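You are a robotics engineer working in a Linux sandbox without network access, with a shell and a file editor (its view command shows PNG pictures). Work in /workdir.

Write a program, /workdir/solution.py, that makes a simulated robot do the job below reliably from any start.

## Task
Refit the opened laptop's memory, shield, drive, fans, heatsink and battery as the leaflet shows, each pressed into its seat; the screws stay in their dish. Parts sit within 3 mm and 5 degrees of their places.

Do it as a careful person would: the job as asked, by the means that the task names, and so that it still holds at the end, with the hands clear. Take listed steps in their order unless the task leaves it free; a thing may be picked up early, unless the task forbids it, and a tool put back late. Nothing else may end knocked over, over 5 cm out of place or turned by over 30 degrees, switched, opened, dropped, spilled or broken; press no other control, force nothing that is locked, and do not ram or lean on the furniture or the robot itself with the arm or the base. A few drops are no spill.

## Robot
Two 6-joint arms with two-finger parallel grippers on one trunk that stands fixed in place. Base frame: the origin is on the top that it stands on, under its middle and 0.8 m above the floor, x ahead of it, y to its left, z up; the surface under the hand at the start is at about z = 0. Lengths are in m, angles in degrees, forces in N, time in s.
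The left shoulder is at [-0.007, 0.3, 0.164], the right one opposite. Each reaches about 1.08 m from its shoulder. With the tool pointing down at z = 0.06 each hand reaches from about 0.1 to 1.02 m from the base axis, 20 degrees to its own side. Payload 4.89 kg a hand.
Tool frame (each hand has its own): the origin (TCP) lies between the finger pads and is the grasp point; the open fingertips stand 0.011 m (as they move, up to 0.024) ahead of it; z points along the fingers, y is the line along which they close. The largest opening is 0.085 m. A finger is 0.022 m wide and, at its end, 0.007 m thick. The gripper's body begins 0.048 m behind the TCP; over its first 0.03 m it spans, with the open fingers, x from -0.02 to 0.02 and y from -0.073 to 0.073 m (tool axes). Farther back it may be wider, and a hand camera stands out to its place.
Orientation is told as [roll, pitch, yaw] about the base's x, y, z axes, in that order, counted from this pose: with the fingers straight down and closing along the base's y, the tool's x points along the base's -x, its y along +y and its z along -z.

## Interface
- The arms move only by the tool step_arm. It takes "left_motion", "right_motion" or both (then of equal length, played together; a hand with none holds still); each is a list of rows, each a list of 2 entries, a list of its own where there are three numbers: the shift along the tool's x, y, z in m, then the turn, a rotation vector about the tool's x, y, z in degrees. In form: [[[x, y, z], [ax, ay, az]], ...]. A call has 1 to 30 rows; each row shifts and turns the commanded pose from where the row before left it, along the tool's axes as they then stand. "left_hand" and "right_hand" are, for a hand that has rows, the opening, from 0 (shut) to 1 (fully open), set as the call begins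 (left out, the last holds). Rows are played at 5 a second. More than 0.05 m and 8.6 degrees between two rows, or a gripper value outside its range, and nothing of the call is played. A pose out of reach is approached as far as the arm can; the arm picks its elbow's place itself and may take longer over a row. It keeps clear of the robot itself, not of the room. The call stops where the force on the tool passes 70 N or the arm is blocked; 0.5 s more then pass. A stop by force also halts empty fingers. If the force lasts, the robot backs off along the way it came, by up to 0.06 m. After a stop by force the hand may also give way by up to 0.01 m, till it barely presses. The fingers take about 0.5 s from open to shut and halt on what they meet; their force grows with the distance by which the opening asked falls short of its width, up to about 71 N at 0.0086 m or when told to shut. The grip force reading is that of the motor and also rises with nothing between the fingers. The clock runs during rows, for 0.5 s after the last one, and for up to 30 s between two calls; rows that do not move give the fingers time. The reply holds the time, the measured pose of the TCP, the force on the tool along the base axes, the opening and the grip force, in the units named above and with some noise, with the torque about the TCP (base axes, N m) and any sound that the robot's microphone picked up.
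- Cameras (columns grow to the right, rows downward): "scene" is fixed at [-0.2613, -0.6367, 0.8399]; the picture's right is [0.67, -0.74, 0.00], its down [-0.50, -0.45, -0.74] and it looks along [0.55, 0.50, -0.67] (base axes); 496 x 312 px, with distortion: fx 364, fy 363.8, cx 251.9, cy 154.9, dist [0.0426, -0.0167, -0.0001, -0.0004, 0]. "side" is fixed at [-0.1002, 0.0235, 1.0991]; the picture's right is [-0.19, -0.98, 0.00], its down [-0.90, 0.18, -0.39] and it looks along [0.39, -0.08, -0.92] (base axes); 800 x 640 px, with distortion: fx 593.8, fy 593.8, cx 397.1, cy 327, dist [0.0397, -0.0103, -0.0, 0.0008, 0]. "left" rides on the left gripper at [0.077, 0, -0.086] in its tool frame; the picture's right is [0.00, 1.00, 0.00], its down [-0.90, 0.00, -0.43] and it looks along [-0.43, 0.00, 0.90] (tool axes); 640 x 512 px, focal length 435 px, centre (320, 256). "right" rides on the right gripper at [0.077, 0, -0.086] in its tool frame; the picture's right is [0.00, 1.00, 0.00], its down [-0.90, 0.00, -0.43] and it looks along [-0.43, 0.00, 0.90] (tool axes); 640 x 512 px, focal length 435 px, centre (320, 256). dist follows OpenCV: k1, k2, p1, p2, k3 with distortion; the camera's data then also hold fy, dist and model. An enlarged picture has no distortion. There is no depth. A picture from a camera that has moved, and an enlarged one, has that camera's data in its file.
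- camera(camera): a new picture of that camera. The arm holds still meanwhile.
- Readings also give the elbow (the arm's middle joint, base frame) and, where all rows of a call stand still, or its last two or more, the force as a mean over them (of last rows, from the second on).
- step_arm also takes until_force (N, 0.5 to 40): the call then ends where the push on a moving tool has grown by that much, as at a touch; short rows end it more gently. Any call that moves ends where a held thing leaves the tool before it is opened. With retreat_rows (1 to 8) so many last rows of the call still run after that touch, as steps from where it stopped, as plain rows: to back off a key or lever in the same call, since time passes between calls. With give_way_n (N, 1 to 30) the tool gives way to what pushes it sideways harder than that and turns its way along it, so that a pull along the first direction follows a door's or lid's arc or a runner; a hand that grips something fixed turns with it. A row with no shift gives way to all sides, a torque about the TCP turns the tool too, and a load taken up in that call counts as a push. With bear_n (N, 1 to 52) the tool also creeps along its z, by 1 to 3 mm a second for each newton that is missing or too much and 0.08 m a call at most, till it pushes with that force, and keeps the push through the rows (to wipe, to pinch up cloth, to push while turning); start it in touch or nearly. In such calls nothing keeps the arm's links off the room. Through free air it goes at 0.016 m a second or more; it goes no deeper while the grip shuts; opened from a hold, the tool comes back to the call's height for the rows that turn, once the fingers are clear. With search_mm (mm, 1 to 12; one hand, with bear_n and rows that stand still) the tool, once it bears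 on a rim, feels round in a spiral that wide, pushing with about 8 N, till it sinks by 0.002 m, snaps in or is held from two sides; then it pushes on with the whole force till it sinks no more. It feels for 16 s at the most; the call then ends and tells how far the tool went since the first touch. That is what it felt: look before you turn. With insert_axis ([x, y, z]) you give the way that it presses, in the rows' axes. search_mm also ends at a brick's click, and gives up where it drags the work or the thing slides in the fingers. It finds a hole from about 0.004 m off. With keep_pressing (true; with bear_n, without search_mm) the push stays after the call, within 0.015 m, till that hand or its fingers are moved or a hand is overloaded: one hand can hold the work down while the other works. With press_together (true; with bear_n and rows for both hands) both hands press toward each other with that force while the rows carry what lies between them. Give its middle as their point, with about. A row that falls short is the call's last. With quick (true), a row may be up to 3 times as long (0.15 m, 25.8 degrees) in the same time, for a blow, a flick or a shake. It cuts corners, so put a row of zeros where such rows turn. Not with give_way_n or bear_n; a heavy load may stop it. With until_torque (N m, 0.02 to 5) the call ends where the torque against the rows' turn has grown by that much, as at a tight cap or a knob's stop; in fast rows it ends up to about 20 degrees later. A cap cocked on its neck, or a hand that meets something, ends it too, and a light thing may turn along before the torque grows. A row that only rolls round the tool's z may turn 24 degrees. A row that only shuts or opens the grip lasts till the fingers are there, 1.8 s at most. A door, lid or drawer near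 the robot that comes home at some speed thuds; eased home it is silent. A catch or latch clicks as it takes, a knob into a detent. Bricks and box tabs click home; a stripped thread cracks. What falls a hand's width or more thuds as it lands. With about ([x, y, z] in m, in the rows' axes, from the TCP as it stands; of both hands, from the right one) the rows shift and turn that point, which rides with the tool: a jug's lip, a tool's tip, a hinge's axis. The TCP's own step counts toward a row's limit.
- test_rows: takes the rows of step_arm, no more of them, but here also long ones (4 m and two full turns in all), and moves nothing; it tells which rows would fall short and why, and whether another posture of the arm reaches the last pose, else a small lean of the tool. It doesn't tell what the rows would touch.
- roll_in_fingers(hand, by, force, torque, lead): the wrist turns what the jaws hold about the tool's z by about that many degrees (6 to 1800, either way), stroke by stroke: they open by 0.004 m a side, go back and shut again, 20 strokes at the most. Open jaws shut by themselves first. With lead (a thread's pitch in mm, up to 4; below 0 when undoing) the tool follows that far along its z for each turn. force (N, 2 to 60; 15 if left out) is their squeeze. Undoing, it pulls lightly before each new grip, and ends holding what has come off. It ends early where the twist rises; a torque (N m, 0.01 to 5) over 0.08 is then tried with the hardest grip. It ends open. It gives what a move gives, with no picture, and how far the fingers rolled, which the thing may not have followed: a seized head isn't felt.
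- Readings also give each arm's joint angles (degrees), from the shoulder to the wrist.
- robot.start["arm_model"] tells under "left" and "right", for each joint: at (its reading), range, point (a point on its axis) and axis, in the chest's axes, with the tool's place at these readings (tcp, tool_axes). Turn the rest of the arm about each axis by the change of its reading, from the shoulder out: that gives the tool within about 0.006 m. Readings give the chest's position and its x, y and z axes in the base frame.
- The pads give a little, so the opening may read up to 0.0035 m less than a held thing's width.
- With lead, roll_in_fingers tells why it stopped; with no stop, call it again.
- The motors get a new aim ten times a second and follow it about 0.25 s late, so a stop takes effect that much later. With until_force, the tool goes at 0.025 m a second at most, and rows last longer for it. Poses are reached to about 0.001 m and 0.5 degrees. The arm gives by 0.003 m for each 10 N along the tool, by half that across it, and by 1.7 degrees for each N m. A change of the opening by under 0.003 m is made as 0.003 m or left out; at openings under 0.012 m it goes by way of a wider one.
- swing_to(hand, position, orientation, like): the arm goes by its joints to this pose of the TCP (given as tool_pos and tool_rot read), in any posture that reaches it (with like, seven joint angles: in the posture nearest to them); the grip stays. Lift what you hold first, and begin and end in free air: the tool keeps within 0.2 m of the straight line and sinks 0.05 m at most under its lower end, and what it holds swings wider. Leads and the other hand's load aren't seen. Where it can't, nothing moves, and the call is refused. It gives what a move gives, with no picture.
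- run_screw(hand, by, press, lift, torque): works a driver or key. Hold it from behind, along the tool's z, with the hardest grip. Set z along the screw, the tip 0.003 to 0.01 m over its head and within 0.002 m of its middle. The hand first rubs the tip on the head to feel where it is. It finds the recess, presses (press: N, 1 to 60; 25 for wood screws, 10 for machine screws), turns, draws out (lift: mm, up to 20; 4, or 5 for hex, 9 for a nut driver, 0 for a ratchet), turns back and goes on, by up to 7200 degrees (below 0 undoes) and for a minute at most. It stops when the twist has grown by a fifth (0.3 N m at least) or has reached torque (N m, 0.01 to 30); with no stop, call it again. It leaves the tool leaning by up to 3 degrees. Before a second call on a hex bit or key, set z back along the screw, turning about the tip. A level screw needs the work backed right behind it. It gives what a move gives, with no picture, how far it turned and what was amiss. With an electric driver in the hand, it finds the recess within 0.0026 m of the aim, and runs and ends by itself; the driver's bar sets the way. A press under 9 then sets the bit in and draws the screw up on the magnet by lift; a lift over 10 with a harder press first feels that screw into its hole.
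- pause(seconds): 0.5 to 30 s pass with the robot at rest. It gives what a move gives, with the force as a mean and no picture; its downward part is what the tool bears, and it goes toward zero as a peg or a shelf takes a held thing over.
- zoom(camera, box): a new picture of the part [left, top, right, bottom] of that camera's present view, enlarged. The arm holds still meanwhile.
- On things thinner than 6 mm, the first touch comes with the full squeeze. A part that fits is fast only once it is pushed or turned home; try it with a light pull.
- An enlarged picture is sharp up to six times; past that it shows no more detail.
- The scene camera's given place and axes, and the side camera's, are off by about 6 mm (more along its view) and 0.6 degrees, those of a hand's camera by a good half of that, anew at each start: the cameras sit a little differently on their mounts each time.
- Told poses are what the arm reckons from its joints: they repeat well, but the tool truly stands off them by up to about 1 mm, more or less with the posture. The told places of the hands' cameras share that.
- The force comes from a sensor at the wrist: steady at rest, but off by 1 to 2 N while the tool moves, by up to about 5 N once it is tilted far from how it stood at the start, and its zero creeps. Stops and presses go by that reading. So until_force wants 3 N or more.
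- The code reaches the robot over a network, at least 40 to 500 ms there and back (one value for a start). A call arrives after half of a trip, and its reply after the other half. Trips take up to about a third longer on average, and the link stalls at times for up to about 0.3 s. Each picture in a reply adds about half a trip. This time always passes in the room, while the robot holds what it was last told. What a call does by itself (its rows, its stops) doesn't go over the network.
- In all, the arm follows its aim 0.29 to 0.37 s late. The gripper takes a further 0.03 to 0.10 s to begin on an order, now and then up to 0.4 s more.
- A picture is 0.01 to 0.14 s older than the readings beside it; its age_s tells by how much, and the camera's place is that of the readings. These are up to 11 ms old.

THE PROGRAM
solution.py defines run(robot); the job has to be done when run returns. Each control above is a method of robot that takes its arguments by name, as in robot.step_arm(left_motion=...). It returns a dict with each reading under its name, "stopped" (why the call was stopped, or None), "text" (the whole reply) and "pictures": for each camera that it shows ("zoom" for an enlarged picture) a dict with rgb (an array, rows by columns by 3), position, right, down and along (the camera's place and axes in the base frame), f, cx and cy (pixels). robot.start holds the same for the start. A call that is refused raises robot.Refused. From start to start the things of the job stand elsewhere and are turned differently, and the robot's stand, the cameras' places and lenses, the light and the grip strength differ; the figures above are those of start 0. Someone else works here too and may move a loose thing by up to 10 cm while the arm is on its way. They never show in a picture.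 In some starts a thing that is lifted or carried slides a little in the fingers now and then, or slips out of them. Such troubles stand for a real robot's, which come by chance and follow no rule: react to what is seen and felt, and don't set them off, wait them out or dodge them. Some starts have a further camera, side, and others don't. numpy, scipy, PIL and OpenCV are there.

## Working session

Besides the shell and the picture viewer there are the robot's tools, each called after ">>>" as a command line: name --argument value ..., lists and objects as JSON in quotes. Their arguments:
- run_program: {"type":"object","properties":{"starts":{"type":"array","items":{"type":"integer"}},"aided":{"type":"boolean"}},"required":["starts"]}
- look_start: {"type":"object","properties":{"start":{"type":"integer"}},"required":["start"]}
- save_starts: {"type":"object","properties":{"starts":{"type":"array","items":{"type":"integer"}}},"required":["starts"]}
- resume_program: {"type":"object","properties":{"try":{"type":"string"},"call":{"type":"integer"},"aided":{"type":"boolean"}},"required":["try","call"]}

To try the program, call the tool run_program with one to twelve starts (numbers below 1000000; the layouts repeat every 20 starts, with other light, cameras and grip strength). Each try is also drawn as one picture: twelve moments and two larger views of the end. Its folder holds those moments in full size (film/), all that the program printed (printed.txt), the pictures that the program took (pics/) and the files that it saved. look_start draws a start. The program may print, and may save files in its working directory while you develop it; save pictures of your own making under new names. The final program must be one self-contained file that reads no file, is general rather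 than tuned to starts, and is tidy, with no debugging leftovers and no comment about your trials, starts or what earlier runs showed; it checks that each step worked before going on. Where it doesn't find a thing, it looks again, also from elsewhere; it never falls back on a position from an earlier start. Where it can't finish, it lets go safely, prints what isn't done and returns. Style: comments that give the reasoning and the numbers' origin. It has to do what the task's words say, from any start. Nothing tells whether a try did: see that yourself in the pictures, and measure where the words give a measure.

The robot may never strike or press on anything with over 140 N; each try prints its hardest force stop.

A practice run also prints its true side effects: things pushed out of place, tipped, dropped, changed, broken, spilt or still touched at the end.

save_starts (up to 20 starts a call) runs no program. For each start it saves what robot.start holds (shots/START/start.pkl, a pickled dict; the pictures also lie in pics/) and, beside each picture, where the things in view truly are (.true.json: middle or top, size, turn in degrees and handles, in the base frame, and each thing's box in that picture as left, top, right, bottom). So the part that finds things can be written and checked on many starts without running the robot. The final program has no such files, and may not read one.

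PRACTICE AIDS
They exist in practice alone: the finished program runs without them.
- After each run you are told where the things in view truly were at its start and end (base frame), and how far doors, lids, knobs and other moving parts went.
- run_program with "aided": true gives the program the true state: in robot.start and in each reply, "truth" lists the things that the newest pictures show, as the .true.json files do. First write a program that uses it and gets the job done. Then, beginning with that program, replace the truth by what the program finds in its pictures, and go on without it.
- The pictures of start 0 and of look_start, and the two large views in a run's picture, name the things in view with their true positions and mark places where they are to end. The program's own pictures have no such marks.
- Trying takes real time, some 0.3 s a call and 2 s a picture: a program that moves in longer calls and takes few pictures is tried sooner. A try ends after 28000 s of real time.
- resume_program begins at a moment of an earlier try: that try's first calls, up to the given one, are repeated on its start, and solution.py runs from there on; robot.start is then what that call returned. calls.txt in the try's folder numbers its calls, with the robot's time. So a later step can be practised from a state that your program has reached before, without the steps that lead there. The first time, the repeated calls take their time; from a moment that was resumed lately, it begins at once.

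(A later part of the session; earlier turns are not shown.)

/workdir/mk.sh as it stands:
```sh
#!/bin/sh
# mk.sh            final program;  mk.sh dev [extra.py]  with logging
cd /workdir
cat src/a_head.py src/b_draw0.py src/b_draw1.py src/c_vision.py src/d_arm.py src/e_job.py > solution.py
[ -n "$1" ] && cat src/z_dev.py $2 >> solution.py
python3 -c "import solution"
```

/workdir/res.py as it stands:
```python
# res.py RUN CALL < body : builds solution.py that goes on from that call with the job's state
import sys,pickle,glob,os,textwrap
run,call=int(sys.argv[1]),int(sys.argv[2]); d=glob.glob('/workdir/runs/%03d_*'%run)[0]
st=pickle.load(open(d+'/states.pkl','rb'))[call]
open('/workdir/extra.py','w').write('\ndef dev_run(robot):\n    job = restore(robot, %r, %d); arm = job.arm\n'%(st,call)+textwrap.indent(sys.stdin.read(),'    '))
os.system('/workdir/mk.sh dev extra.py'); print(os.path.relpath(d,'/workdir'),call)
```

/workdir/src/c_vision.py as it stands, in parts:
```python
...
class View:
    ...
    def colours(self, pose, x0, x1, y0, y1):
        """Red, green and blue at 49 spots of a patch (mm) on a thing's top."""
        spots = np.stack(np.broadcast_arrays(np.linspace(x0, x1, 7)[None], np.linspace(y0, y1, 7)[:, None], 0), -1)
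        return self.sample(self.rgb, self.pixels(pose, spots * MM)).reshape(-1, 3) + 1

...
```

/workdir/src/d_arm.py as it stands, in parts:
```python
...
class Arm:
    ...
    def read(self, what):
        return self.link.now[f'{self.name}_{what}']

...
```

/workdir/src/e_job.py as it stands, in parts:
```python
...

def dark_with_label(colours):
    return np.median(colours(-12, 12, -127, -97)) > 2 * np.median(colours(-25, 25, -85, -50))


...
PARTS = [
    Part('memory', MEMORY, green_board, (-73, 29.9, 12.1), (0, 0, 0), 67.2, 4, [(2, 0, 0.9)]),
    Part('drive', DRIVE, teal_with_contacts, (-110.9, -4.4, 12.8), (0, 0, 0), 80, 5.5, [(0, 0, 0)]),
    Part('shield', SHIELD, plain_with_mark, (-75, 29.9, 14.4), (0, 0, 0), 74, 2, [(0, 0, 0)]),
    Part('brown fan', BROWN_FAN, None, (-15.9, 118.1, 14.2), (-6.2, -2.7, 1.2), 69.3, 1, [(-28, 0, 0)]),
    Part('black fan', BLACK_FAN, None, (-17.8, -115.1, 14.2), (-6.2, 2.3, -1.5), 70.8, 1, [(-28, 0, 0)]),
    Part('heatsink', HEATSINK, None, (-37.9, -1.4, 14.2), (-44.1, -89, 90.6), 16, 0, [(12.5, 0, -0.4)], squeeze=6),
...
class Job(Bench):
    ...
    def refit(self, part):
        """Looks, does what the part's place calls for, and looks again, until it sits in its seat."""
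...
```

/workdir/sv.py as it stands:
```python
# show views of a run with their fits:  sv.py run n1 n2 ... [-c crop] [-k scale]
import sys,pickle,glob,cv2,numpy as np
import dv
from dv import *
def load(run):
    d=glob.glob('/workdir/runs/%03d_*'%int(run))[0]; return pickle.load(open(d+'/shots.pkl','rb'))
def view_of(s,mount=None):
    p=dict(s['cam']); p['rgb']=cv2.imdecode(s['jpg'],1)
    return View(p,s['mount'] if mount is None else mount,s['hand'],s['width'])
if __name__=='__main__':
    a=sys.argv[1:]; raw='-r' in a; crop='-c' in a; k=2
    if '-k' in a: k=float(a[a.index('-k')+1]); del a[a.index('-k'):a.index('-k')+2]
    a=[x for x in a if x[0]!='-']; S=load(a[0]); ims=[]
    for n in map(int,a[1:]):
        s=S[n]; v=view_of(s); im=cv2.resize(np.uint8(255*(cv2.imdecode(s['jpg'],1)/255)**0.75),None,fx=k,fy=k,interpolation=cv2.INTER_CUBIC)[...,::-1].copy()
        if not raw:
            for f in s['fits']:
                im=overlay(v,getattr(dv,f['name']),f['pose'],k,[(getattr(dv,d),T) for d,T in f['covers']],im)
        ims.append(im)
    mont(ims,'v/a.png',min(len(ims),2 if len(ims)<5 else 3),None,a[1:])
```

>>> resume_program --try "runs/030_start4" --call 202 --aided true

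```text
start 4: the program ran to its end; ended at 658 s after 97 calls; force stops 0; side effects: none; picture: runs/032_start4/film.png
truly, at the start (base frame, m): memory module middle [0.235, 0.12, 0.016], turned -90.0 degrees; memory shield middle [0.17, 0.12, 0.013], turned -90.0 degrees; teal ssd middle [0.203, 0.025, 0.016], turned 0.0 degrees; brown cooling fan middle [0.191, 0.317, 0.018], turned -90.0 degrees; black cooling fan middle [0.195, 0.227, 0.018], turned -90.0 degrees; heatsink middle [0.342, 0.181, 0.016], turned -90.0 degrees; laptop battery middle [0.474, -0.43, 0.005], turned -90.0 degrees; keyboard ribbon cable middle [0.338, -0.314, 0.009], turned to -0.0 degrees (shut 0.0, open 50.0); sensor ribbon cable middle [0.327, -0.35, 0.01], turned to -0.0 degrees (shut 0.0, open 50.0); backlight ribbon cable middle [0.326, -0.339, 0.01], turned to -0.0 degrees (shut 0.0, open 50.0); usb board ribbon cable middle [0.331, -0.38, 0.009], turned to -0.0 degrees (shut 0.0, open 50.0); red antenna lead middle [0.362, -0.503, 0.045], turned to 150.0 degrees (shut 0.0, open 150.0); touchpad ribbon cable middle [0.338, -0.276, 0.009], turned to -0.0 degrees (shut 0.0, open 50.0); keyboard connector latch middle [0.314, -0.314, 0.012], turned to -0.0 degrees (shut 0.0, open 90.0); laptop lid middle [0.299, -0.3, 0.003], turned to -0.0 degrees (shut 0.0, open 135.0); opened laptop middle [0.298, -0.3, 0.012], turned -90.0 degrees
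truly, at the end (base frame, m): memory module middle [0.226, -0.27, 0.012], turned -90.0 degrees; memory shield middle [0.224, -0.27, 0.012], turned -88.0 degrees; teal ssd middle [0.186, -0.304, 0.016], turned -90.0 degrees; brown cooling fan middle [0.271, -0.184, 0.011], turned -88.0 degrees; black cooling fan middle [0.195, 0.223, 0.018], turned -92.0 degrees; heatsink middle [0.342, 0.18, 0.016], turned -90.0 degrees; laptop battery middle [0.474, -0.43, 0.005], turned -90.0 degrees; right fan wheel middle [0.203, 0.216, 0.018], turned to -0.5 degrees (shut 0.0, open 360.0); laptop parts rest middle [0.265, 0.175, 0.008], turned -90.0 degrees; red screwdriver middle [0.33, -0.062, 0.007], turned 98.0 degrees; bit magnetiser middle [0.435, -0.021, 0.01], turned -90.0 degrees; left fan wheel middle [0.283, -0.18, 0.011], turned to 0.2 degrees (shut 0.0, open 360.0)
truly, parts that move: keyboard ribbon cable turns from 0 (shut) to 50 (open) degrees: -0 at the start, -0 to -0 on the way, 0 at the end; sensor ribbon cable turns from 0 (shut) to 50 (open) degrees: -0 at the start, -0 to -0 on the way, -0 at the end; backlight ribbon cable turns from 0 (shut) to 50 (open) degrees: -0 at the start, -0 to -0 on the way, -0 at the end; usb board ribbon cable turns from 0 (shut) to 50 (open) degrees: -0 at the start, -0 to -0 on the way, -0 at the end; red antenna lead turns from 0 (shut) to 150 (open) degrees: 150 at the start, 150 to 150 on the way, 150 at the end; touchpad ribbon cable turns from 0 (shut) to 50 (open) degrees: -0 at the start, -0 to -0 on the way, -0 at the end; keyboard connector latch turns from 0 (shut) to 90 (open) degrees: -0 at the start, -0 to -0 on the way, -0 at the end; laptop lid turns from 0 (shut) to 135 (open) degrees: -0 at the start, -0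 to -0 on the way, -0 at the end
t between the fingers
267  594.2     right {'right_hand': 0.828} tip [196.38 222.1   18.28] [2.8, 1.5, 177.2] F [0.5, -0.6, 1.1] w 0.0703 0.1 
271  604.9     right {'right_hand': 1.0} tip [232.26 195.77 102.81] [0.0, 11.9, -30.2] F [0.1, -0.8, -0.7] w 0.0853 0.1 
274  607.9   locate BROWN_FAN [272, 274] (190.09 219.23 23.98 | -1.78 2.94 175.20) 0.53 moved (-0.32 0.97 1.21 | -0.66 -0.32 -0.66)
274  607.9  INSPECT brown fan right (-92.76 399.61 9.78 | -1.78 2.94 175.10)
274  607.9    TRUE brown cooling fan [0.271, -0.184, 0.011] -88.0 0 [0.008, 0.014]
277  614.8   locate BROWN_FAN [272, 274, 277] (190.15 219.39 22.51 | -1.99 3.38 175.67) 0.45 moved (-0.01 -0.21 -1.46 | 0.27 0.15 0.48)
280  621.6     right {'until_force': 3.5} tip [196.57 220.35  20.83] [2.3, 1.3, 176.8] F [0.8, -1.2, -0.2] w 0.0783 0.0 
281  623.1     right {'right_hand': 0.782} tip [196.65 220.09  17.01] [2.3, 1.3, 176.8] F [0.0, -1.3, 0.5] w 0.0664 0.8 
brown fan: the brown fan is not between the fingers
282  624.7     right {'right_hand': 0.828} tip [196.62 220.11  18.38] [2.4, 1.3, 176.8] F [0.1, -0.8, 0.1] w 0.0703 0.2 
286  635.3     right {'right_hand': 1.0} tip [232.64 194.56 102.02] [-0.1, 12.0, -30.2] F [1.0, -0.2, -0.9] w 0.0853 0.0 
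289  638.3   locate BROWN_FAN [287, 289] (189.66 217.80 24.02 | -2.04 5.01 175.57) 0.54 moved (0.34 1.68 1.45 | 1.06 0.07 -0.05)
289  638.3  INSPECT brown fan right (-93.20 398.18 9.81 | -2.03 5.01 175.47)
289  638.3    TRUE brown cooling fan [0.271, -0.184, 0.011] -88.0 0 [0.008, 0.014]
292  645.3   locate BROWN_FAN [287, 289, 292] (189.77 217.86 22.75 | -1.78 4.77 175.82) 0.47 moved (-0.07 -0.14 -1.26 | -0.16 -0.17 0.24)
296  653.1     right {'until_force': 3.5} tip [196.29 219.82  21.13] [2.9, 1.4, 176.9] F [0.6, 0.1, 0.7] w 0.0783 0.0 
297  654.6     right {'right_hand': 0.782} tip [196.38 219.56  17.42] [2.4, 1.4, 176.9] F [1.0, -0.2, 1.2] w 0.0664 0.8 
brown fan: the brown fan is not between the fingers
298  656.2     right {'right_hand': 0.828} tip [196.35 219.58  18.58] [2.5, 1.4, 176.9] F [1.4, -0.2, 0.9] w 0.0703 0.1 
Traceback (most recent call last):
  File "solution.py", line 1019, in dev_run
    for part in PARTS[3:]: job.refit(part)
                           ~~~~~~~~~^^^^^^
  File "solution.py", line 955, in new
    r = old(*a, **k); after(r, *a, **k); return r
  File "solution.py", line 932, in refit
    raise Trouble(f'the {part.name} is not seated')
<run_path>.Trouble: the brown fan is not seated

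299  657.9 END real 192 s cpu 9 []
```

```bash
cd /workdir; head -62 runs/032_start4/printed.txt | cut -c1-190
```

```text
207  472.3   locate BROWN_FAN [205, 207] (211.59 152.54 45.62 | -1.07 -0.26 -2.79) 0.13 moved (-10.41 -4.46 -4.38 | -1.07 -0.26 -2.79)
209  474.8   spot brown fan 209 None
211  478.9   spot brown fan 211 (189.28 219.63 23.56 | -1.19 1.97 177.09)
215  487.0   locate BROWN_FAN [213, 215] (189.68 220.65 23.87 | -1.32 1.36 177.48) 0.53 moved (-0.36 -1.04 0.33 | -0.40 0.07 0.38)
215  487.0  INSPECT brown fan right (-93.17 401.03 9.67 | -1.32 1.36 177.37)
215  487.0    TRUE brown cooling fan [0.271, -0.184, 0.011] -88.0 0 [0.008, 0.014]
218  494.1   locate BROWN_FAN [213, 215, 218] (189.79 220.72 22.74 | -2.25 2.52 177.74) 0.49 moved (-0.09 -0.09 -1.13 | 0.74 0.62 0.29)
220  499.7     right {'until_force': 3.5} tip [196.22 223.2   21.72] [1.3, 1.4, 179.0] F [0.2, -0.6, 0.9] w 0.0783 0.1 
221  501.2     right {'right_hand': 0.782} tip [196.3  222.98  18.34] [1.4, 1.4, 179.0] F [0.1, -1.0, 1.2] w 0.0672 0.3 
brown fan: the brown fan is not between the fingers
222  502.8     right {'right_hand': 0.838} tip [196.28 223.01  19.55] [1.4, 1.4, 179.0] F [0.2, -0.8, 0.3] w 0.0712 0.0 
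226  513.4     right {'right_hand': 1.0} tip [232.24 196.77 102.82] [0.0, 12.0, -30.0] F [0.6, -0.4, -0.5] w 0.0853 0.1 
229  516.4   locate BROWN_FAN [227, 229] (190.09 220.58 24.00 | -1.65 2.65 176.65) 0.54 moved (-0.33 0.16 1.25 | 0.11 -0.39 -1.09)
229  516.4  INSPECT brown fan right (-92.76 400.96 9.80 | -1.65 2.65 176.54)
229  516.4    TRUE brown cooling fan [0.271, -0.184, 0.011] -88.0 0 [0.008, 0.014]
232  523.4   locate BROWN_FAN [227, 229, 232] (190.23 220.75 22.60 | -1.94 3.05 177.08) 0.44 moved (-0.10 -0.22 -1.40 | 0.25 0.20 0.44)
235  530.1     right {'until_force': 3.5} tip [196.64 222.78  20.92] [1.8, 1.1, 178.5] F [0.6, -0.4, -0.8] w 0.0783 0.1 
236  531.7     right {'right_hand': 0.782} tip [197.41 222.55  17.61] [1.8, 1.1, 178.5] F [1.1, -0.5, 0.6] w 0.0664 0.4 
brown fan: the brown fan is not between the fingers
237  533.2     right {'right_hand': 0.828} tip [197.39 222.46  18.97] [1.9, 1.1, 178.5] F [0.9, -0.5, 0.6] w 0.0703 0.4 
241  543.9     right {'right_hand': 1.0} tip [232.63 196.02 102.31] [-0.3, 11.9, -30.0] F [0.5, 0.1, -0.5] w 0.0853 0.1 
244  546.8   locate BROWN_FAN [242, 244] (190.60 220.43 24.11 | -1.53 5.04 175.84) 0.54 moved (-0.43 0.34 1.49 | 1.33 -0.25 -1.18)
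244  546.8  INSPECT brown fan right (-92.25 400.82 9.90 | -1.52 5.04 175.73)
244  546.8    TRUE brown cooling fan [0.271, -0.184, 0.011] -88.0 0 [0.008, 0.014]
247  553.9   locate BROWN_FAN [242, 244, 247] (190.53 220.53 22.47 | -1.83 4.78 176.19) 0.45 moved (0.11 -0.18 -1.63 | -0.19 0.20 0.35)
251  561.7     right {'until_force': 3.5} tip [197.1  222.4   21.13] [3.0, 1.0, 177.3] F [0.3, -0.7, 0.5] w 0.0783 0.2 
252  563.2     right {'right_hand': 0.782} tip [197.15 222.36  17.72] [3.1, 1.0, 177.3] F [1.2, -0.2, 1.9] w 0.0664 0.7 
brown fan: the brown fan is not between the fingers
253  564.8     right {'right_hand': 0.828} tip [197.04 222.13  18.69] [3.1, 1.0, 177.3] F [0.9, -1.4, 0.5] w 0.0703 0.0 
257  575.4     right {'right_hand': 1.0} tip [232.66 195.17 101.71] [0.1, 11.9, -29.7] F [0.5, -1.4, 0.3] w 0.0853 0.1 
260  578.4   locate BROWN_FAN [258, 260] (189.65 220.00 24.12 | -2.34 3.40 175.49) 0.52 moved (0.81 0.67 1.63 | -0.89 0.29 -0.75)
260  578.4  INSPECT brown fan right (-93.20 400.38 9.91 | -2.34 3.40 175.38)
260  578.4    TRUE brown cooling fan [0.271, -0.184, 0.011] -88.0 0 [0.008, 0.014]
263  585.4   locate BROWN_FAN [258, 260, 263] (189.87 220.17 22.72 | -2.22 4.00 175.83) 0.46 moved (-0.17 -0.23 -1.39 | 0.38 -0.06 0.36)
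265  590.9     right {'until_force': 3.5} tip [196.21 222.36  21.93] [2.7, 1.5, 177.2] F [0.0, -1.0, 0.1] w 0.0783 0.1 
266  592.6     right {'right_hand': 0.782} tip [196.31 222.04  18.32] [2.8, 1.5, 177.2] F [0.0, -1.2, 0.7] w 0.0664 0.8 
brown fan: the brown fan is not between the fingers
267  594.2     right {'right_hand': 0.828} tip [196.38 222.1   18.28] [2.8, 1.5, 177.2] F [0.5, -0.6, 1.1] w 0.0703 0.1 
271  604.9     right {'right_hand': 1.0} tip [232.26 195.77 102.81] [0.0, 11.9, -30.2] F [0.1, -0.8, -0.7] w 0.0853 0.1 
274  607.9   locate BROWN_FAN [272, 274] (190.09 219.23 23.98 | -1.78 2.94 175.20) 0.53 moved (-0.32 0.97 1.21 | -0.66 -0.32 -0.66)
274  607.9  INSPECT brown fan right (-92.76 399.61 9.78 | -1.78 2.94 175.10)
274  607.9    TRUE brown cooling fan [0.271, -0.184, 0.011] -88.0 0 [0.008, 0.014]
277  614.8   locate BROWN_FAN [272, 274, 277] (190.15 219.39 22.51 | -1.99 3.38 175.67) 0.45 moved (-0.01 -0.21 -1.46 | 0.27 0.15 0.48)
280  621.6     right {'until_force': 3.5} tip [196.57 220.35  20.83] [2.3, 1.3, 176.8] F [0.8, -1.2, -0.2] w 0.0783 0.0 
281  623.1     right {'right_hand': 0.782} tip [196.65 220.09  17.01] [2.3, 1.3, 176.8] F [0.0, -1.3, 0.5] w 0.0664 0.8 
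brown fan: the brown fan is not between the fingers
282  624.7     right {'right_hand': 0.828} tip [196.62 220.11  18.38] [2.4, 1.3, 176.8] F [0.1, -0.8, 0.1] w 0.0703 0.2 
286  635.3     right {'right_hand': 1.0} tip [232.64 194.56 102.02] [-0.1, 12.0, -30.2] F [1.0, -0.2, -0.9] w 0.0853 0.0 
289  638.3   locate BROWN_FAN [287, 289] (189.66 217.80 24.02 | -2.04 5.01 175.57) 0.54 moved (0.34 1.68 1.45 | 1.06 0.07 -0.05)
289  638.3  INSPECT brown fan right (-93.20 398.18 9.81 | -2.03 5.01 175.47)
289  638.3    TRUE brown cooling fan [0.271, -0.184, 0.011] -88.0 0 [0.008, 0.014]
292  645.3   locate BROWN_FAN [287, 289, 292] (189.77 217.86 22.75 | -1.78 4.77 175.82) 0.47 moved (-0.07 -0.14 -1.26 | -0.16 -0.17 0.24)
296  653.1     right {'until_force': 3.5} tip [196.29 219.82  21.13] [2.9, 1.4, 176.9] F [0.6, 0.1, 0.7] w 0.0783 0.0 
297  654.6     right {'right_hand': 0.782} tip [196.38 219.56  17.42] [2.4, 1.4, 176.9] F [1.0, -0.2, 1.2] w 0.0664 0.8 
brown fan: the brown fan is not between the fingers
298  656.2     right {'right_hand': 0.828} tip [196.35 219.58  18.58] [2.5, 1.4, 176.9] F [1.4, -0.2, 0.9] w 0.0703 0.1 
Traceback (most recent call last):
  File "solution.py", line 1019, in dev_run
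    for part in PARTS[3:]: job.refit(part)
                           ~~~~~~~~~^^^^^^
  File "solution.py", line 955, in new
    r = old(*a, **k); after(r, *a, **k); return r
```

```bash
cd /workdir; cat > t7.py <<'EOF'
from sv import *
R=pickle.load(open('t4.pkl','rb'))
for k in ('BLACK_FAN','BROWN_FAN'):
    F=[]
    for r in R:
        if r[2]==k and r[6] and r[5]>0.5:
            v=view_of(pickle.load(open(r[0]+'/shots.pkl','rb'))[r[1]]); m=lambda *a: np.median(v.colours(r[4],*a),0)
            c=m(-42,-28,-12,12); h=m(-7,7,-7,7); F.append((c[0]/c[2],c[0]/c[2]/(h[0]/h[2]),h[0]/h[2],c.mean(),h.mean()/c.mean()))
    print(k,len(F)); print(np.percentile(F,[0,10,50,90,100],axis=0).T.round(2))
EOF
python3 t7.py
```

```text
BLACK_FAN 16
[[  1.     1.09   1.31   1.42   1.46]
 [  0.79   1.01   1.06   1.08   1.09]
 [  1.     1.15   1.25   1.35   1.41]
 [  1.    36.62  99.81 114.86 130.68]
 [  1.     1.4    1.51   1.56  60.9 ]]
BROWN_FAN 22
[[  1.54   1.59   1.72   1.87   1.95]
 [  1.26   1.31   1.33   1.4    1.48]
 [  1.16   1.2    1.29   1.4    1.45]
 [ 42.16  58.19  75.58  97.34 145.05]
 [  1.24   1.38   1.53   2.53   3.26]]
```

```bash
cd /workdir; python3 - <<'EOF'
s=open('src/e_job.py').read()
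s=s.replace('''def dark_with_label(colours):''','''def brown_plate(colours):
    plate, hub = np.median(colours(-42, -28, -12, 12), 0), np.median(colours(-7, 7, -7, 7), 0)
    return plate[0] / plate[2] > 1.17 * hub[0] / hub[2]  # against the grey hub, which shares the light's colour


def black_plate(colours):
    return not brown_plate(colours)


def dark_with_label(colours):''')
s=s.replace("BROWN_FAN, None","BROWN_FAN, brown_plate").replace("BLACK_FAN, None","BLACK_FAN, black_plate")
open('src/e_job.py','w').write(s)
EOF
python3 res.py 32 299 <<'EOF'
for part in PARTS[3:]: job.refit(part)
EOF
cat > lg.sh <<'EOF'
#!/bin/sh
# lg.sh RUN[_startS] : the log without the noise
grep -v "  locate \|^    [~a-z^]\|^   *[~^]" /workdir/runs/*$1*/printed.txt | sed 's/stopped in row \([0-9]*\) (...../ROW\1/; s/the force on the tool changed by*/touch/' | cut -c1-175
EOF
chmod +x lg.sh
```

```text
runs/032_start4 299
```

>>> resume_program --try "runs/032_start4" --call 299 --aided true

```text
start 4: the program ran to its end; ended at 955 s after 168 calls; force stops 0; side effects: none; picture: runs/033_start4/film.png
truly, at the start (base frame, m): memory module middle [0.235, 0.12, 0.016], turned -90.0 degrees; memory shield middle [0.17, 0.12, 0.013], turned -90.0 degrees; teal ssd middle [0.203, 0.025, 0.016], turned 0.0 degrees; brown cooling fan middle [0.191, 0.317, 0.018], turned -90.0 degrees; black cooling fan middle [0.195, 0.227, 0.018], turned -90.0 degrees; heatsink middle [0.342, 0.181, 0.016], turned -90.0 degrees; laptop battery middle [0.474, -0.43, 0.005], turned -90.0 degrees; keyboard ribbon cable middle [0.338, -0.314, 0.009], turned to -0.0 degrees (shut 0.0, open 50.0); sensor ribbon cable middle [0.327, -0.35, 0.01], turned to -0.0 degrees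 (shut 0.0, open 50.0); backlight ribbon cable middle [0.326, -0.339, 0.01], turned to -0.0 degrees (shut 0.0, open 50.0); usb board ribbon cable middle [0.331, -0.38, 0.009], turned to -0.0 degrees (shut 0.0, open 50.0); red antenna lead middle [0.362, -0.503, 0.045], turned to 150.0 degrees (shut 0.0, open 150.0); touchpad ribbon cable middle [0.338, -0.276, 0.009], turned to -0.0 degrees (shut 0.0, open 50.0); keyboard connector latch middle [0.314, -0.314, 0.012], turned to -0.0 degrees (shut 0.0, open 90.0); laptop lid middle [0.299, -0.3, 0.003], turned to -0.0 degrees (shut 0.0, open 135.0); opened laptop middle [0.298, -0.3, 0.012], turned -90.0 degrees
truly, at the end (base frame, m): memory shield middle [0.224, -0.27, 0.012], turned -88.0 degrees; teal ssd middle [0.186, -0.304, 0.016], turned -90.0 degrees; brown cooling fan middle [0.271, -0.183, 0.011], turned -90.0 degrees; black cooling fan middle [0.274, -0.408, 0.011], turned -91.0 degrees; heatsink middle [0.341, 0.181, 0.016], turned -90.0 degrees; laptop battery middle [0.474, -0.43, 0.005], turned -90.0 degrees; laptop parts rest middle [0.265, 0.175, 0.008], turned -90.0 degrees; bit magnetiser middle [0.435, -0.021, 0.01], turned -90.0 degrees; red screwdriver middle [0.33, -0.062, 0.007], turned 98.0 degrees; laptop leaflet middle [0.58, -0.044, 0.133], turned -90.0 degrees; left fan wheel middle [0.283, -0.18, 0.011], turned to 0.2 degrees (shut 0.0, open 360.0); audio board ribbon cable middle [0.324, -0.217, 0.01], turned to -0.0 degrees (shut 0.0, open 50.0)
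truly, parts that move: keyboard ribbon cable turns from 0 (shut) to 50 (open) degrees: -0 at the start, -0 to -0 on the way, 0 at the end; sensor ribbon cable turns from 0 (shut) to 50 (open) degrees: -0 at the start, -0 to -0 on the way, -0 at the end; backlight ribbon cable turns from 0 (shut) to 50 (open) degrees: -0 at the start, -0 to -0 on the way, -0 at the end; usb board ribbon cable turns from 0 (shut) to 50 (open) degrees: -0 at the start, -0 to -0 on the way, 0 at the end; red antenna lead turns from 0 (shut) to 150 (open) degrees: 150 at the start, 150 to 150 on the way, 150 at the end; touchpad ribbon cable turns from 0 (shut) to 50 (open) degrees: -0 at the start, -0 to -0 on the way, -0 at the end; keyboard connector latch turns from 0 (shut) to 90 (open) degrees: -0 at the start, -0 to -0 on the way, -0 at the end; laptop lid turns from 0 (shut) to 135 (open) degrees: -0 at the start, -0 to -0 on the way, -0 at the end
p [374.18 147.44 219.35] [-0.2, 24.9, -22.7] F [-0.3, -0.6, 0.5] w 0.0853 0.2 
458  944.2     left {} tip [370.9  148.39 220.39] [-0.2, 25.5, -22.9] F [0.2, -1.3, 0.4] w 0.0853 0.0 ['stopped in row 3 (leftthe arm was blocked (forearm on ']
459  945.2     left {'left_hand': 1.0} tip [369.11 141.59 220.69] [-0.2, 25.4, -22.9] F [-0.7, -0.9, 0.4] w 0.0853 0.1 ['stopped in row 2 (leftthe arm was blocked (forearm on ']
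heatsink: the left hand did not arrive (stopped in row 2 (left hand): the arm was blocked (forearm on something outside); the commanded pose is now the measured one)
460  946.5     left {'left_hand': 1.0} tip [369.01 141.39 220.69] [-0.2, 25.4, -22.9] F [-0.4, -0.9, 0.6] w 0.0853 0.1 
461  947.6     left {} tip [365.81 142.03 221.64] [-0.2, 26.1, -22.9] F [-0.2, -1.5, 0.8] w 0.0853 0.1 ['stopped in row 3 (leftthe arm was blocked (forearm on ']
462  948.7     left {'left_hand': 1.0} tip [363.93 135.65 222.13] [-0.1, 26.0, -23.0] F [-0.6, -1.1, 0.8] w 0.0853 0.1 ['stopped in row 2 (leftthe arm was blocked; the command']
heatsink: the left hand did not arrive (stopped in row 2 (left hand): the arm was blocked; the commanded pose is now the measured one)
463  950.0     left {'left_hand': 1.0} tip [363.93 135.53 222.13] [-0.2, 26.0, -23.0] F [-0.6, -1.1, 0.8] w 0.0853 0.0 
464  951.1     left {} tip [361.15 136.37 223.67] [-0.2, 26.5, -23.1] F [-0.3, -1.5, 0.4] w 0.0853 0.1 ['stopped in row 3 (leftthe arm was blocked (forearm on ']
465  952.1     left {'left_hand': 1.0} tip [359.86 131.19 224.17] [-0.1, 26.5, -23.1] F [0.0, -1.2, 0.8] w 0.0853 0.0 ['stopped in row 2 (leftthe arm was blocked; the command']
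heatsink: the left hand did not arrive (stopped in row 2 (left hand): the arm was blocked; the commanded pose is now the measured one)
466  953.5     left {'left_hand': 1.0} tip [359.86 131.19 224.07] [-0.1, 26.5, -23.1] F [-0.1, -1.1, 0.6] w 0.0853 0.0 
467  954.6     left {} tip [357.31 131.82 226.51] [-0.1, 26.9, -23.2] F [-0.2, -1.3, 0.9] w 0.0853 0.0 ['stopped in row 3 (leftthe arm was blocked; the command']
Traceback (most recent call last):
  File "solution.py", line 1027, in dev_run
    for part in PARTS[3:]: job.refit(part)
                           ~~~~~~~~~^^^^^^
  File "solution.py", line 964, in new
    r = old(*a, **k); after(r, *a, **k); return r
  File "solution.py", line 941, in refit
    raise Trouble(f'the {part.name} is not seated')
<run_path>.Trouble: the heatsink is not seated

467  954.6 END real 352 s cpu 25 ['snap', 'snap']
```

```bash
cd /workdir; ./lg.sh 033_
```

```text
302  666.9     right {'right_hand': 1.0} tip [232.39 193.28 102.61] [0.2, 11.8, -29.8] F [0.4, -0.4, -0.4] w 0.0853 0.0 
307  672.3   spot brown fan 307 None
309  676.4   spot brown fan 309 None
318  704.0   spot brown fan 318 (285.26 -179.76 14.80 | -0.44 -0.30 1.61)
322  710.7  INSPECT brown fan left (2.16 1.02 1.03 | -1.34 -0.74 1.41)
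322  710.7    TRUE brown cooling fan [0.273, -0.183, 0.012] -89.0 1 [0.008, 0.016]
328  721.2     left {'until_force': 3.5} tip [ 279.11 -183.26   14.42] [-1.6, -0.4, 2.7] F [0.6, -1.1, -0.2] w 0.0783 0.0 
329  722.8     left {'left_hand': 0.782} tip [ 279.14 -183.48   11.34] [-1.7, -0.4, 2.7] F [-0.2, -0.3, 2.2] w 0.0689 17.7 
335  728.7  offset brown fan (-0.12 -0.26 37.33 | -0.37 0.19 -0.13) held (5.82 3.08 -12.87 | 0.05 -0.23 -1.21)
336  732.0     left {'until_force': 3.5} tip [ 276.86 -184.42   22.63] [-0.4, 0.5, 1.1] F [0.0, -1.6, 0.6] w 0.0689 17.5 
338  733.1  offset brown fan (-0.21 -0.17 10.61 | 0.04 0.15 -0.10) held (5.78 3.34 -12.84 | -0.05 -0.27 -1.24)
339  735.2     left {'until_force': 3.5} tip [ 276.76 -184.47   14.33] [0.1, 0.5, 1.1] F [0.1, -0.8, -0.5] w 0.0689 17.8 
340  735.2  offset brown fan (-0.04 -0.36 3.53 | 0.17 -0.04 -0.10) held (6.13 2.93 -12.84 | 0.05 -0.45 -1.28)
341  737.8     left {'until_force': 3.5} tip [ 276.86 -184.27   12.63] [0.1, 0.5, 1.1] F [0.5, 0.2, -0.4] w 0.0689 18.1 ['ROW4he force on the tool changed by']
342  739.3     left {'left_hand': 0.858} tip [ 276.77 -184.38   13.93] [0.1, 0.5, 1.1] F [0.5, -0.6, 0.1] w 0.0733 0.0 
348  747.2  INSPECT brown fan left (-0.36 1.11 0.55 | -0.34 -0.48 0.43)
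348  747.2    TRUE brown cooling fan [0.271, -0.183, 0.012] -90.0 0 [0.009, 0.015]
351  752.9     left {'until_force': 3.5} tip [ 254.5  -180.33   19.53] [-0.3, 0.0, 1.8] F [0.6, -1.1, -0.1] w 0.0 36.4 
353  756.4     left {'until_force': 3.5} tip [ 254.4  -180.62   13.93] [0.2, 0.0, 1.8] F [0.3, -1.3, 0.5] w 0.0 36.2 ['heard: snap', 'ROW9he force on the tool changed by']
359  764.7  INSPECT brown fan left (-0.32 1.13 -0.28 | -0.69 -0.33 0.44)
359  764.7    TRUE brown cooling fan [0.271, -0.183, 0.011] -90.0 0 [0.008, 0.014]
359  764.7 ==== SEATED brown fan (-0.32 1.13 -0.28 | -0.69 -0.33 0.44)
363  771.5  INSPECT black fan left (-76.94 629.66 6.66 | -0.03 0.06 -2.69)
363  771.5    TRUE black cooling fan [0.196, 0.222, 0.018] -92.0 0 [0.015, 0.021]
370  782.9     left {'until_force': 3.5} tip [197.49 218.32  20.9 ] [0.1, 6.1, -4.3] F [0.6, -0.6, 0.5] w 0.0804 0.1 
371  784.6     left {'left_hand': 0.8} tip [197.13 218.15  17.22] [0.1, 6.0, -4.3] F [-0.3, -0.1, 4.0] w 0.0699 19.6 
378  797.6  offset black fan (-1.22 -0.24 34.79 | 0.26 -0.55 2.90) held (7.10 -1.62 -12.35 | -0.43 -6.49 4.40)
380  802.3     left {'until_force': 3.5} tip [ 273.84 -411.68   22.35] [0.3, 6.7, -4.2] F [0.5, -1.4, 0.1] w 0.0699 17.2 
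381  802.3  offset black fan (-0.01 0.43 10.43 | 0.24 -0.62 -0.26) held (7.44 -1.45 -12.63 | -0.35 -7.17 4.03)
382  804.5     left {'until_force': 3.5} tip [ 273.84 -411.68   16.95] [0.3, 6.7, -4.2] F [-0.3, -1.2, -0.2] w 0.0699 17.1 
386  807.9  offset black fan (0.03 -0.64 3.85 | 0.15 -0.58 -0.39) held (7.90 -1.54 -13.11 | -0.23 -7.65 3.87)
387  810.3     left {'until_force': 3.5} tip [ 273.99 -412.55   14.36] [0.0, 7.2, -4.2] F [0.2, -0.7, 1.1] w 0.0699 17.0 
388  812.1     left {'left_hand': 0.869} tip [ 274.15 -412.46   15.15] [0.0, 7.2, -4.2] F [0.6, -1.3, 0.1] w 0.0739 0.0 
394  819.9  INSPECT black fan left (0.63 -0.43 0.61 | -0.43 -0.04 -1.40)
394  819.9    TRUE black cooling fan [0.274, -0.408, 0.012] -91.0 0 [0.009, 0.015]
397  825.7     left {'until_force': 3.5} tip [ 254.64 -413.59   20.63] [-0.2, -0.1, -2.7] F [0.4, -1.4, -0.2] w 0.0 40.5 
399  829.4     left {'until_force': 3.5} tip [ 254.84 -413.89   13.83] [-0.2, -0.1, -2.7] F [0.1, -1.1, 0.6] w 0.0 39.8 ['heard: snap', 'ROW10he force on the tool changed b']
405  837.5  INSPECT black fan left (0.12 -0.38 -0.42 | -0.82 -0.33 -1.32)
405  837.5    TRUE black cooling fan [0.274, -0.408, 0.011] -91.0 0 [0.008, 0.014]
405  837.5 ==== SEATED black fan (0.12 -0.38 -0.42 | -0.82 -0.33 -1.32)
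409  845.3  INSPECT heatsink left (81.21 480.87 4.80 | -0.77 0.03 -0.15)
409  845.3    TRUE heatsink [0.342, 0.18, 0.016] -90.0 1 [0.01, 0.022]
416  858.4     left {'until_force': 3.5} tip [297.76  91.42  14.92] [0.1, 0.2, 90.8] F [0.0, -0.5, 0.3] w 0.0256 0.1 
417  860.6     left {'left_hand': 0.118} tip [297.62  91.33  14.63] [0.2, 0.4, 90.8] F [-0.1, -1.1, 0.3] w 0.0155 51.3 
423  872.8  offset heatsink (0.26 -0.10 37.16 | 0.39 -0.43 0.29) held (89.13 -45.25 -19.79 | -1.14 -0.65 -90.56)
424  876.3     left {'until_force': 3.5} tip [ 217.9  -390.11   20.43] [0.7, -0.7, 90.9] F [0.3, -1.1, -0.9] w 0.0155 50.7 
heatsink: the laptop is not where it was
433  893.1     left {'until_force': 3.5} tip [296.97  91.41  14.63] [0.3, 0.2, 90.7] F [0.1, -0.8, -1.0] w 0.0155 50.6 ['ROW9he force on the tool changed by']
434  894.4     left {'left_hand': 0.229} tip [297.08  91.45  14.84] [0.3, 0.6, 90.8] F [0.5, -0.1, 0.3] w 0.0199 0.3 
442  909.6 calibrated True left (0.23 2.84 2.98 | 0.34 -0.13 -0.04) laptop (299.07 -298.73 0.01 | 0.00 0.00 0.06)
448  920.5   spot heatsink 448 None
450  925.4   spot heatsink 450 None
450  925.4   spot heatsink 318 None
452  933.0   spot heatsink 452 (341.40 180.42 18.72 | -0.69 0.20 0.03)
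453  937.7     left {'left_hand': 1.0} tip [379.1  149.93 196.2 ] [0.0, 24.2, -22.7] F [-0.5, -1.3, 0.2] w 0.0853 0.0 ['ROW7he arm was blocked (forearm on ']
heatsink: the left hand did not arrive (ROW7hand): the arm was blocked (forearm on something outside); the commanded pose is now the measured one)
454  939.0     left {'left_hand': 1.0} tip [378.99 150.14 196.1 ] [0.0, 24.3, -22.7] F [-0.6, -1.4, -0.1] w 0.0853 0.0 
455  940.7     left {} tip [375.19 151.47 219.45] [-0.1, 24.9, -22.8] F [-0.1, -1.1, 0.2] w 0.0853 0.1 ['ROW5he arm was blocked (forearm on ']
456  941.7     left {'left_hand': 1.0} tip [374.08 147.35 219.25] [-0.2, 24.9, -22.8] F [0.0, -1.0, 0.5] w 0.0853 0.1 ['ROW2he arm was blocked; the command']
heatsink: the left hand did not arrive (ROW2hand): the arm was blocked; the commanded pose is now the measured one)
457  943.1     left {'left_hand': 1.0} tip [374.18 147.44 219.35] [-0.2, 24.9, -22.7] F [-0.3, -0.6, 0.5] w 0.0853 0.2 
458  944.2     left {} tip [370.9  148.39 220.39] [-0.2, 25.5, -22.9] F [0.2, -1.3, 0.4] w 0.0853 0.0 ['ROW3he arm was blocked (forearm on ']
459  945.2     left {'left_hand': 1.0} tip [369.11 141.59 220.69] [-0.2, 25.4, -22.9] F [-0.7, -0.9, 0.4] w 0.0853 0.1 ['ROW2he arm was blocked (forearm on ']
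heatsink: the left hand did not arrive (ROW2hand): the arm was blocked (forearm on something outside); the commanded pose is now the measured one)
460  946.5     left {'left_hand': 1.0} tip [369.01 141.39 220.69] [-0.2, 25.4, -22.9] F [-0.4, -0.9, 0.6] w 0.0853 0.1 
461  947.6     left {} tip [365.81 142.03 221.64] [-0.2, 26.1, -22.9] F [-0.2, -1.5, 0.8] w 0.0853 0.1 ['ROW3he arm was blocked (forearm on ']
462  948.7     left {'left_hand': 1.0} tip [363.93 135.65 222.13] [-0.1, 26.0, -23.0] F [-0.6, -1.1, 0.8] w 0.0853 0.1 ['ROW2he arm was blocked; the command']
heatsink: the left hand did not arrive (ROW2hand): the arm was blocked; the commanded pose is now the measured one)
463  950.0     left {'left_hand': 1.0} tip [363.93 135.53 222.13] [-0.2, 26.0, -23.0] F [-0.6, -1.1, 0.8] w 0.0853 0.0 
464  951.1     left {} tip [361.15 136.37 223.67] [-0.2, 26.5, -23.1] F [-0.3, -1.5, 0.4] w 0.0853 0.1 ['ROW3he arm was blocked (forearm on ']
465  952.1     left {'left_hand': 1.0} tip [359.86 131.19 224.17] [-0.1, 26.5, -23.1] F [0.0, -1.2, 0.8] w 0.0853 0.0 ['ROW2he arm was blocked; the command']
heatsink: the left hand did not arrive (ROW2hand): the arm was blocked; the commanded pose is now the measured one)
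466  953.5     left {'left_hand': 1.0} tip [359.86 131.19 224.07] [-0.1, 26.5, -23.1] F [-0.1, -1.1, 0.6] w 0.0853 0.0 
467  954.6     left {} tip [357.31 131.82 226.51] [-0.1, 26.9, -23.2] F [-0.2, -1.3, 0.9] w 0.0853 0.0 ['ROW3he arm was blocked; the command']
Traceback (most recent call last):
  File "solution.py", line 1027, in dev_run
  File "solution.py", line 964, in new
  File "solution.py", line 941, in refit
<run_path>.Trouble: the heatsink is not seated

467  954.6 END real 352 s cpu 25 ['snap', 'snap']
```

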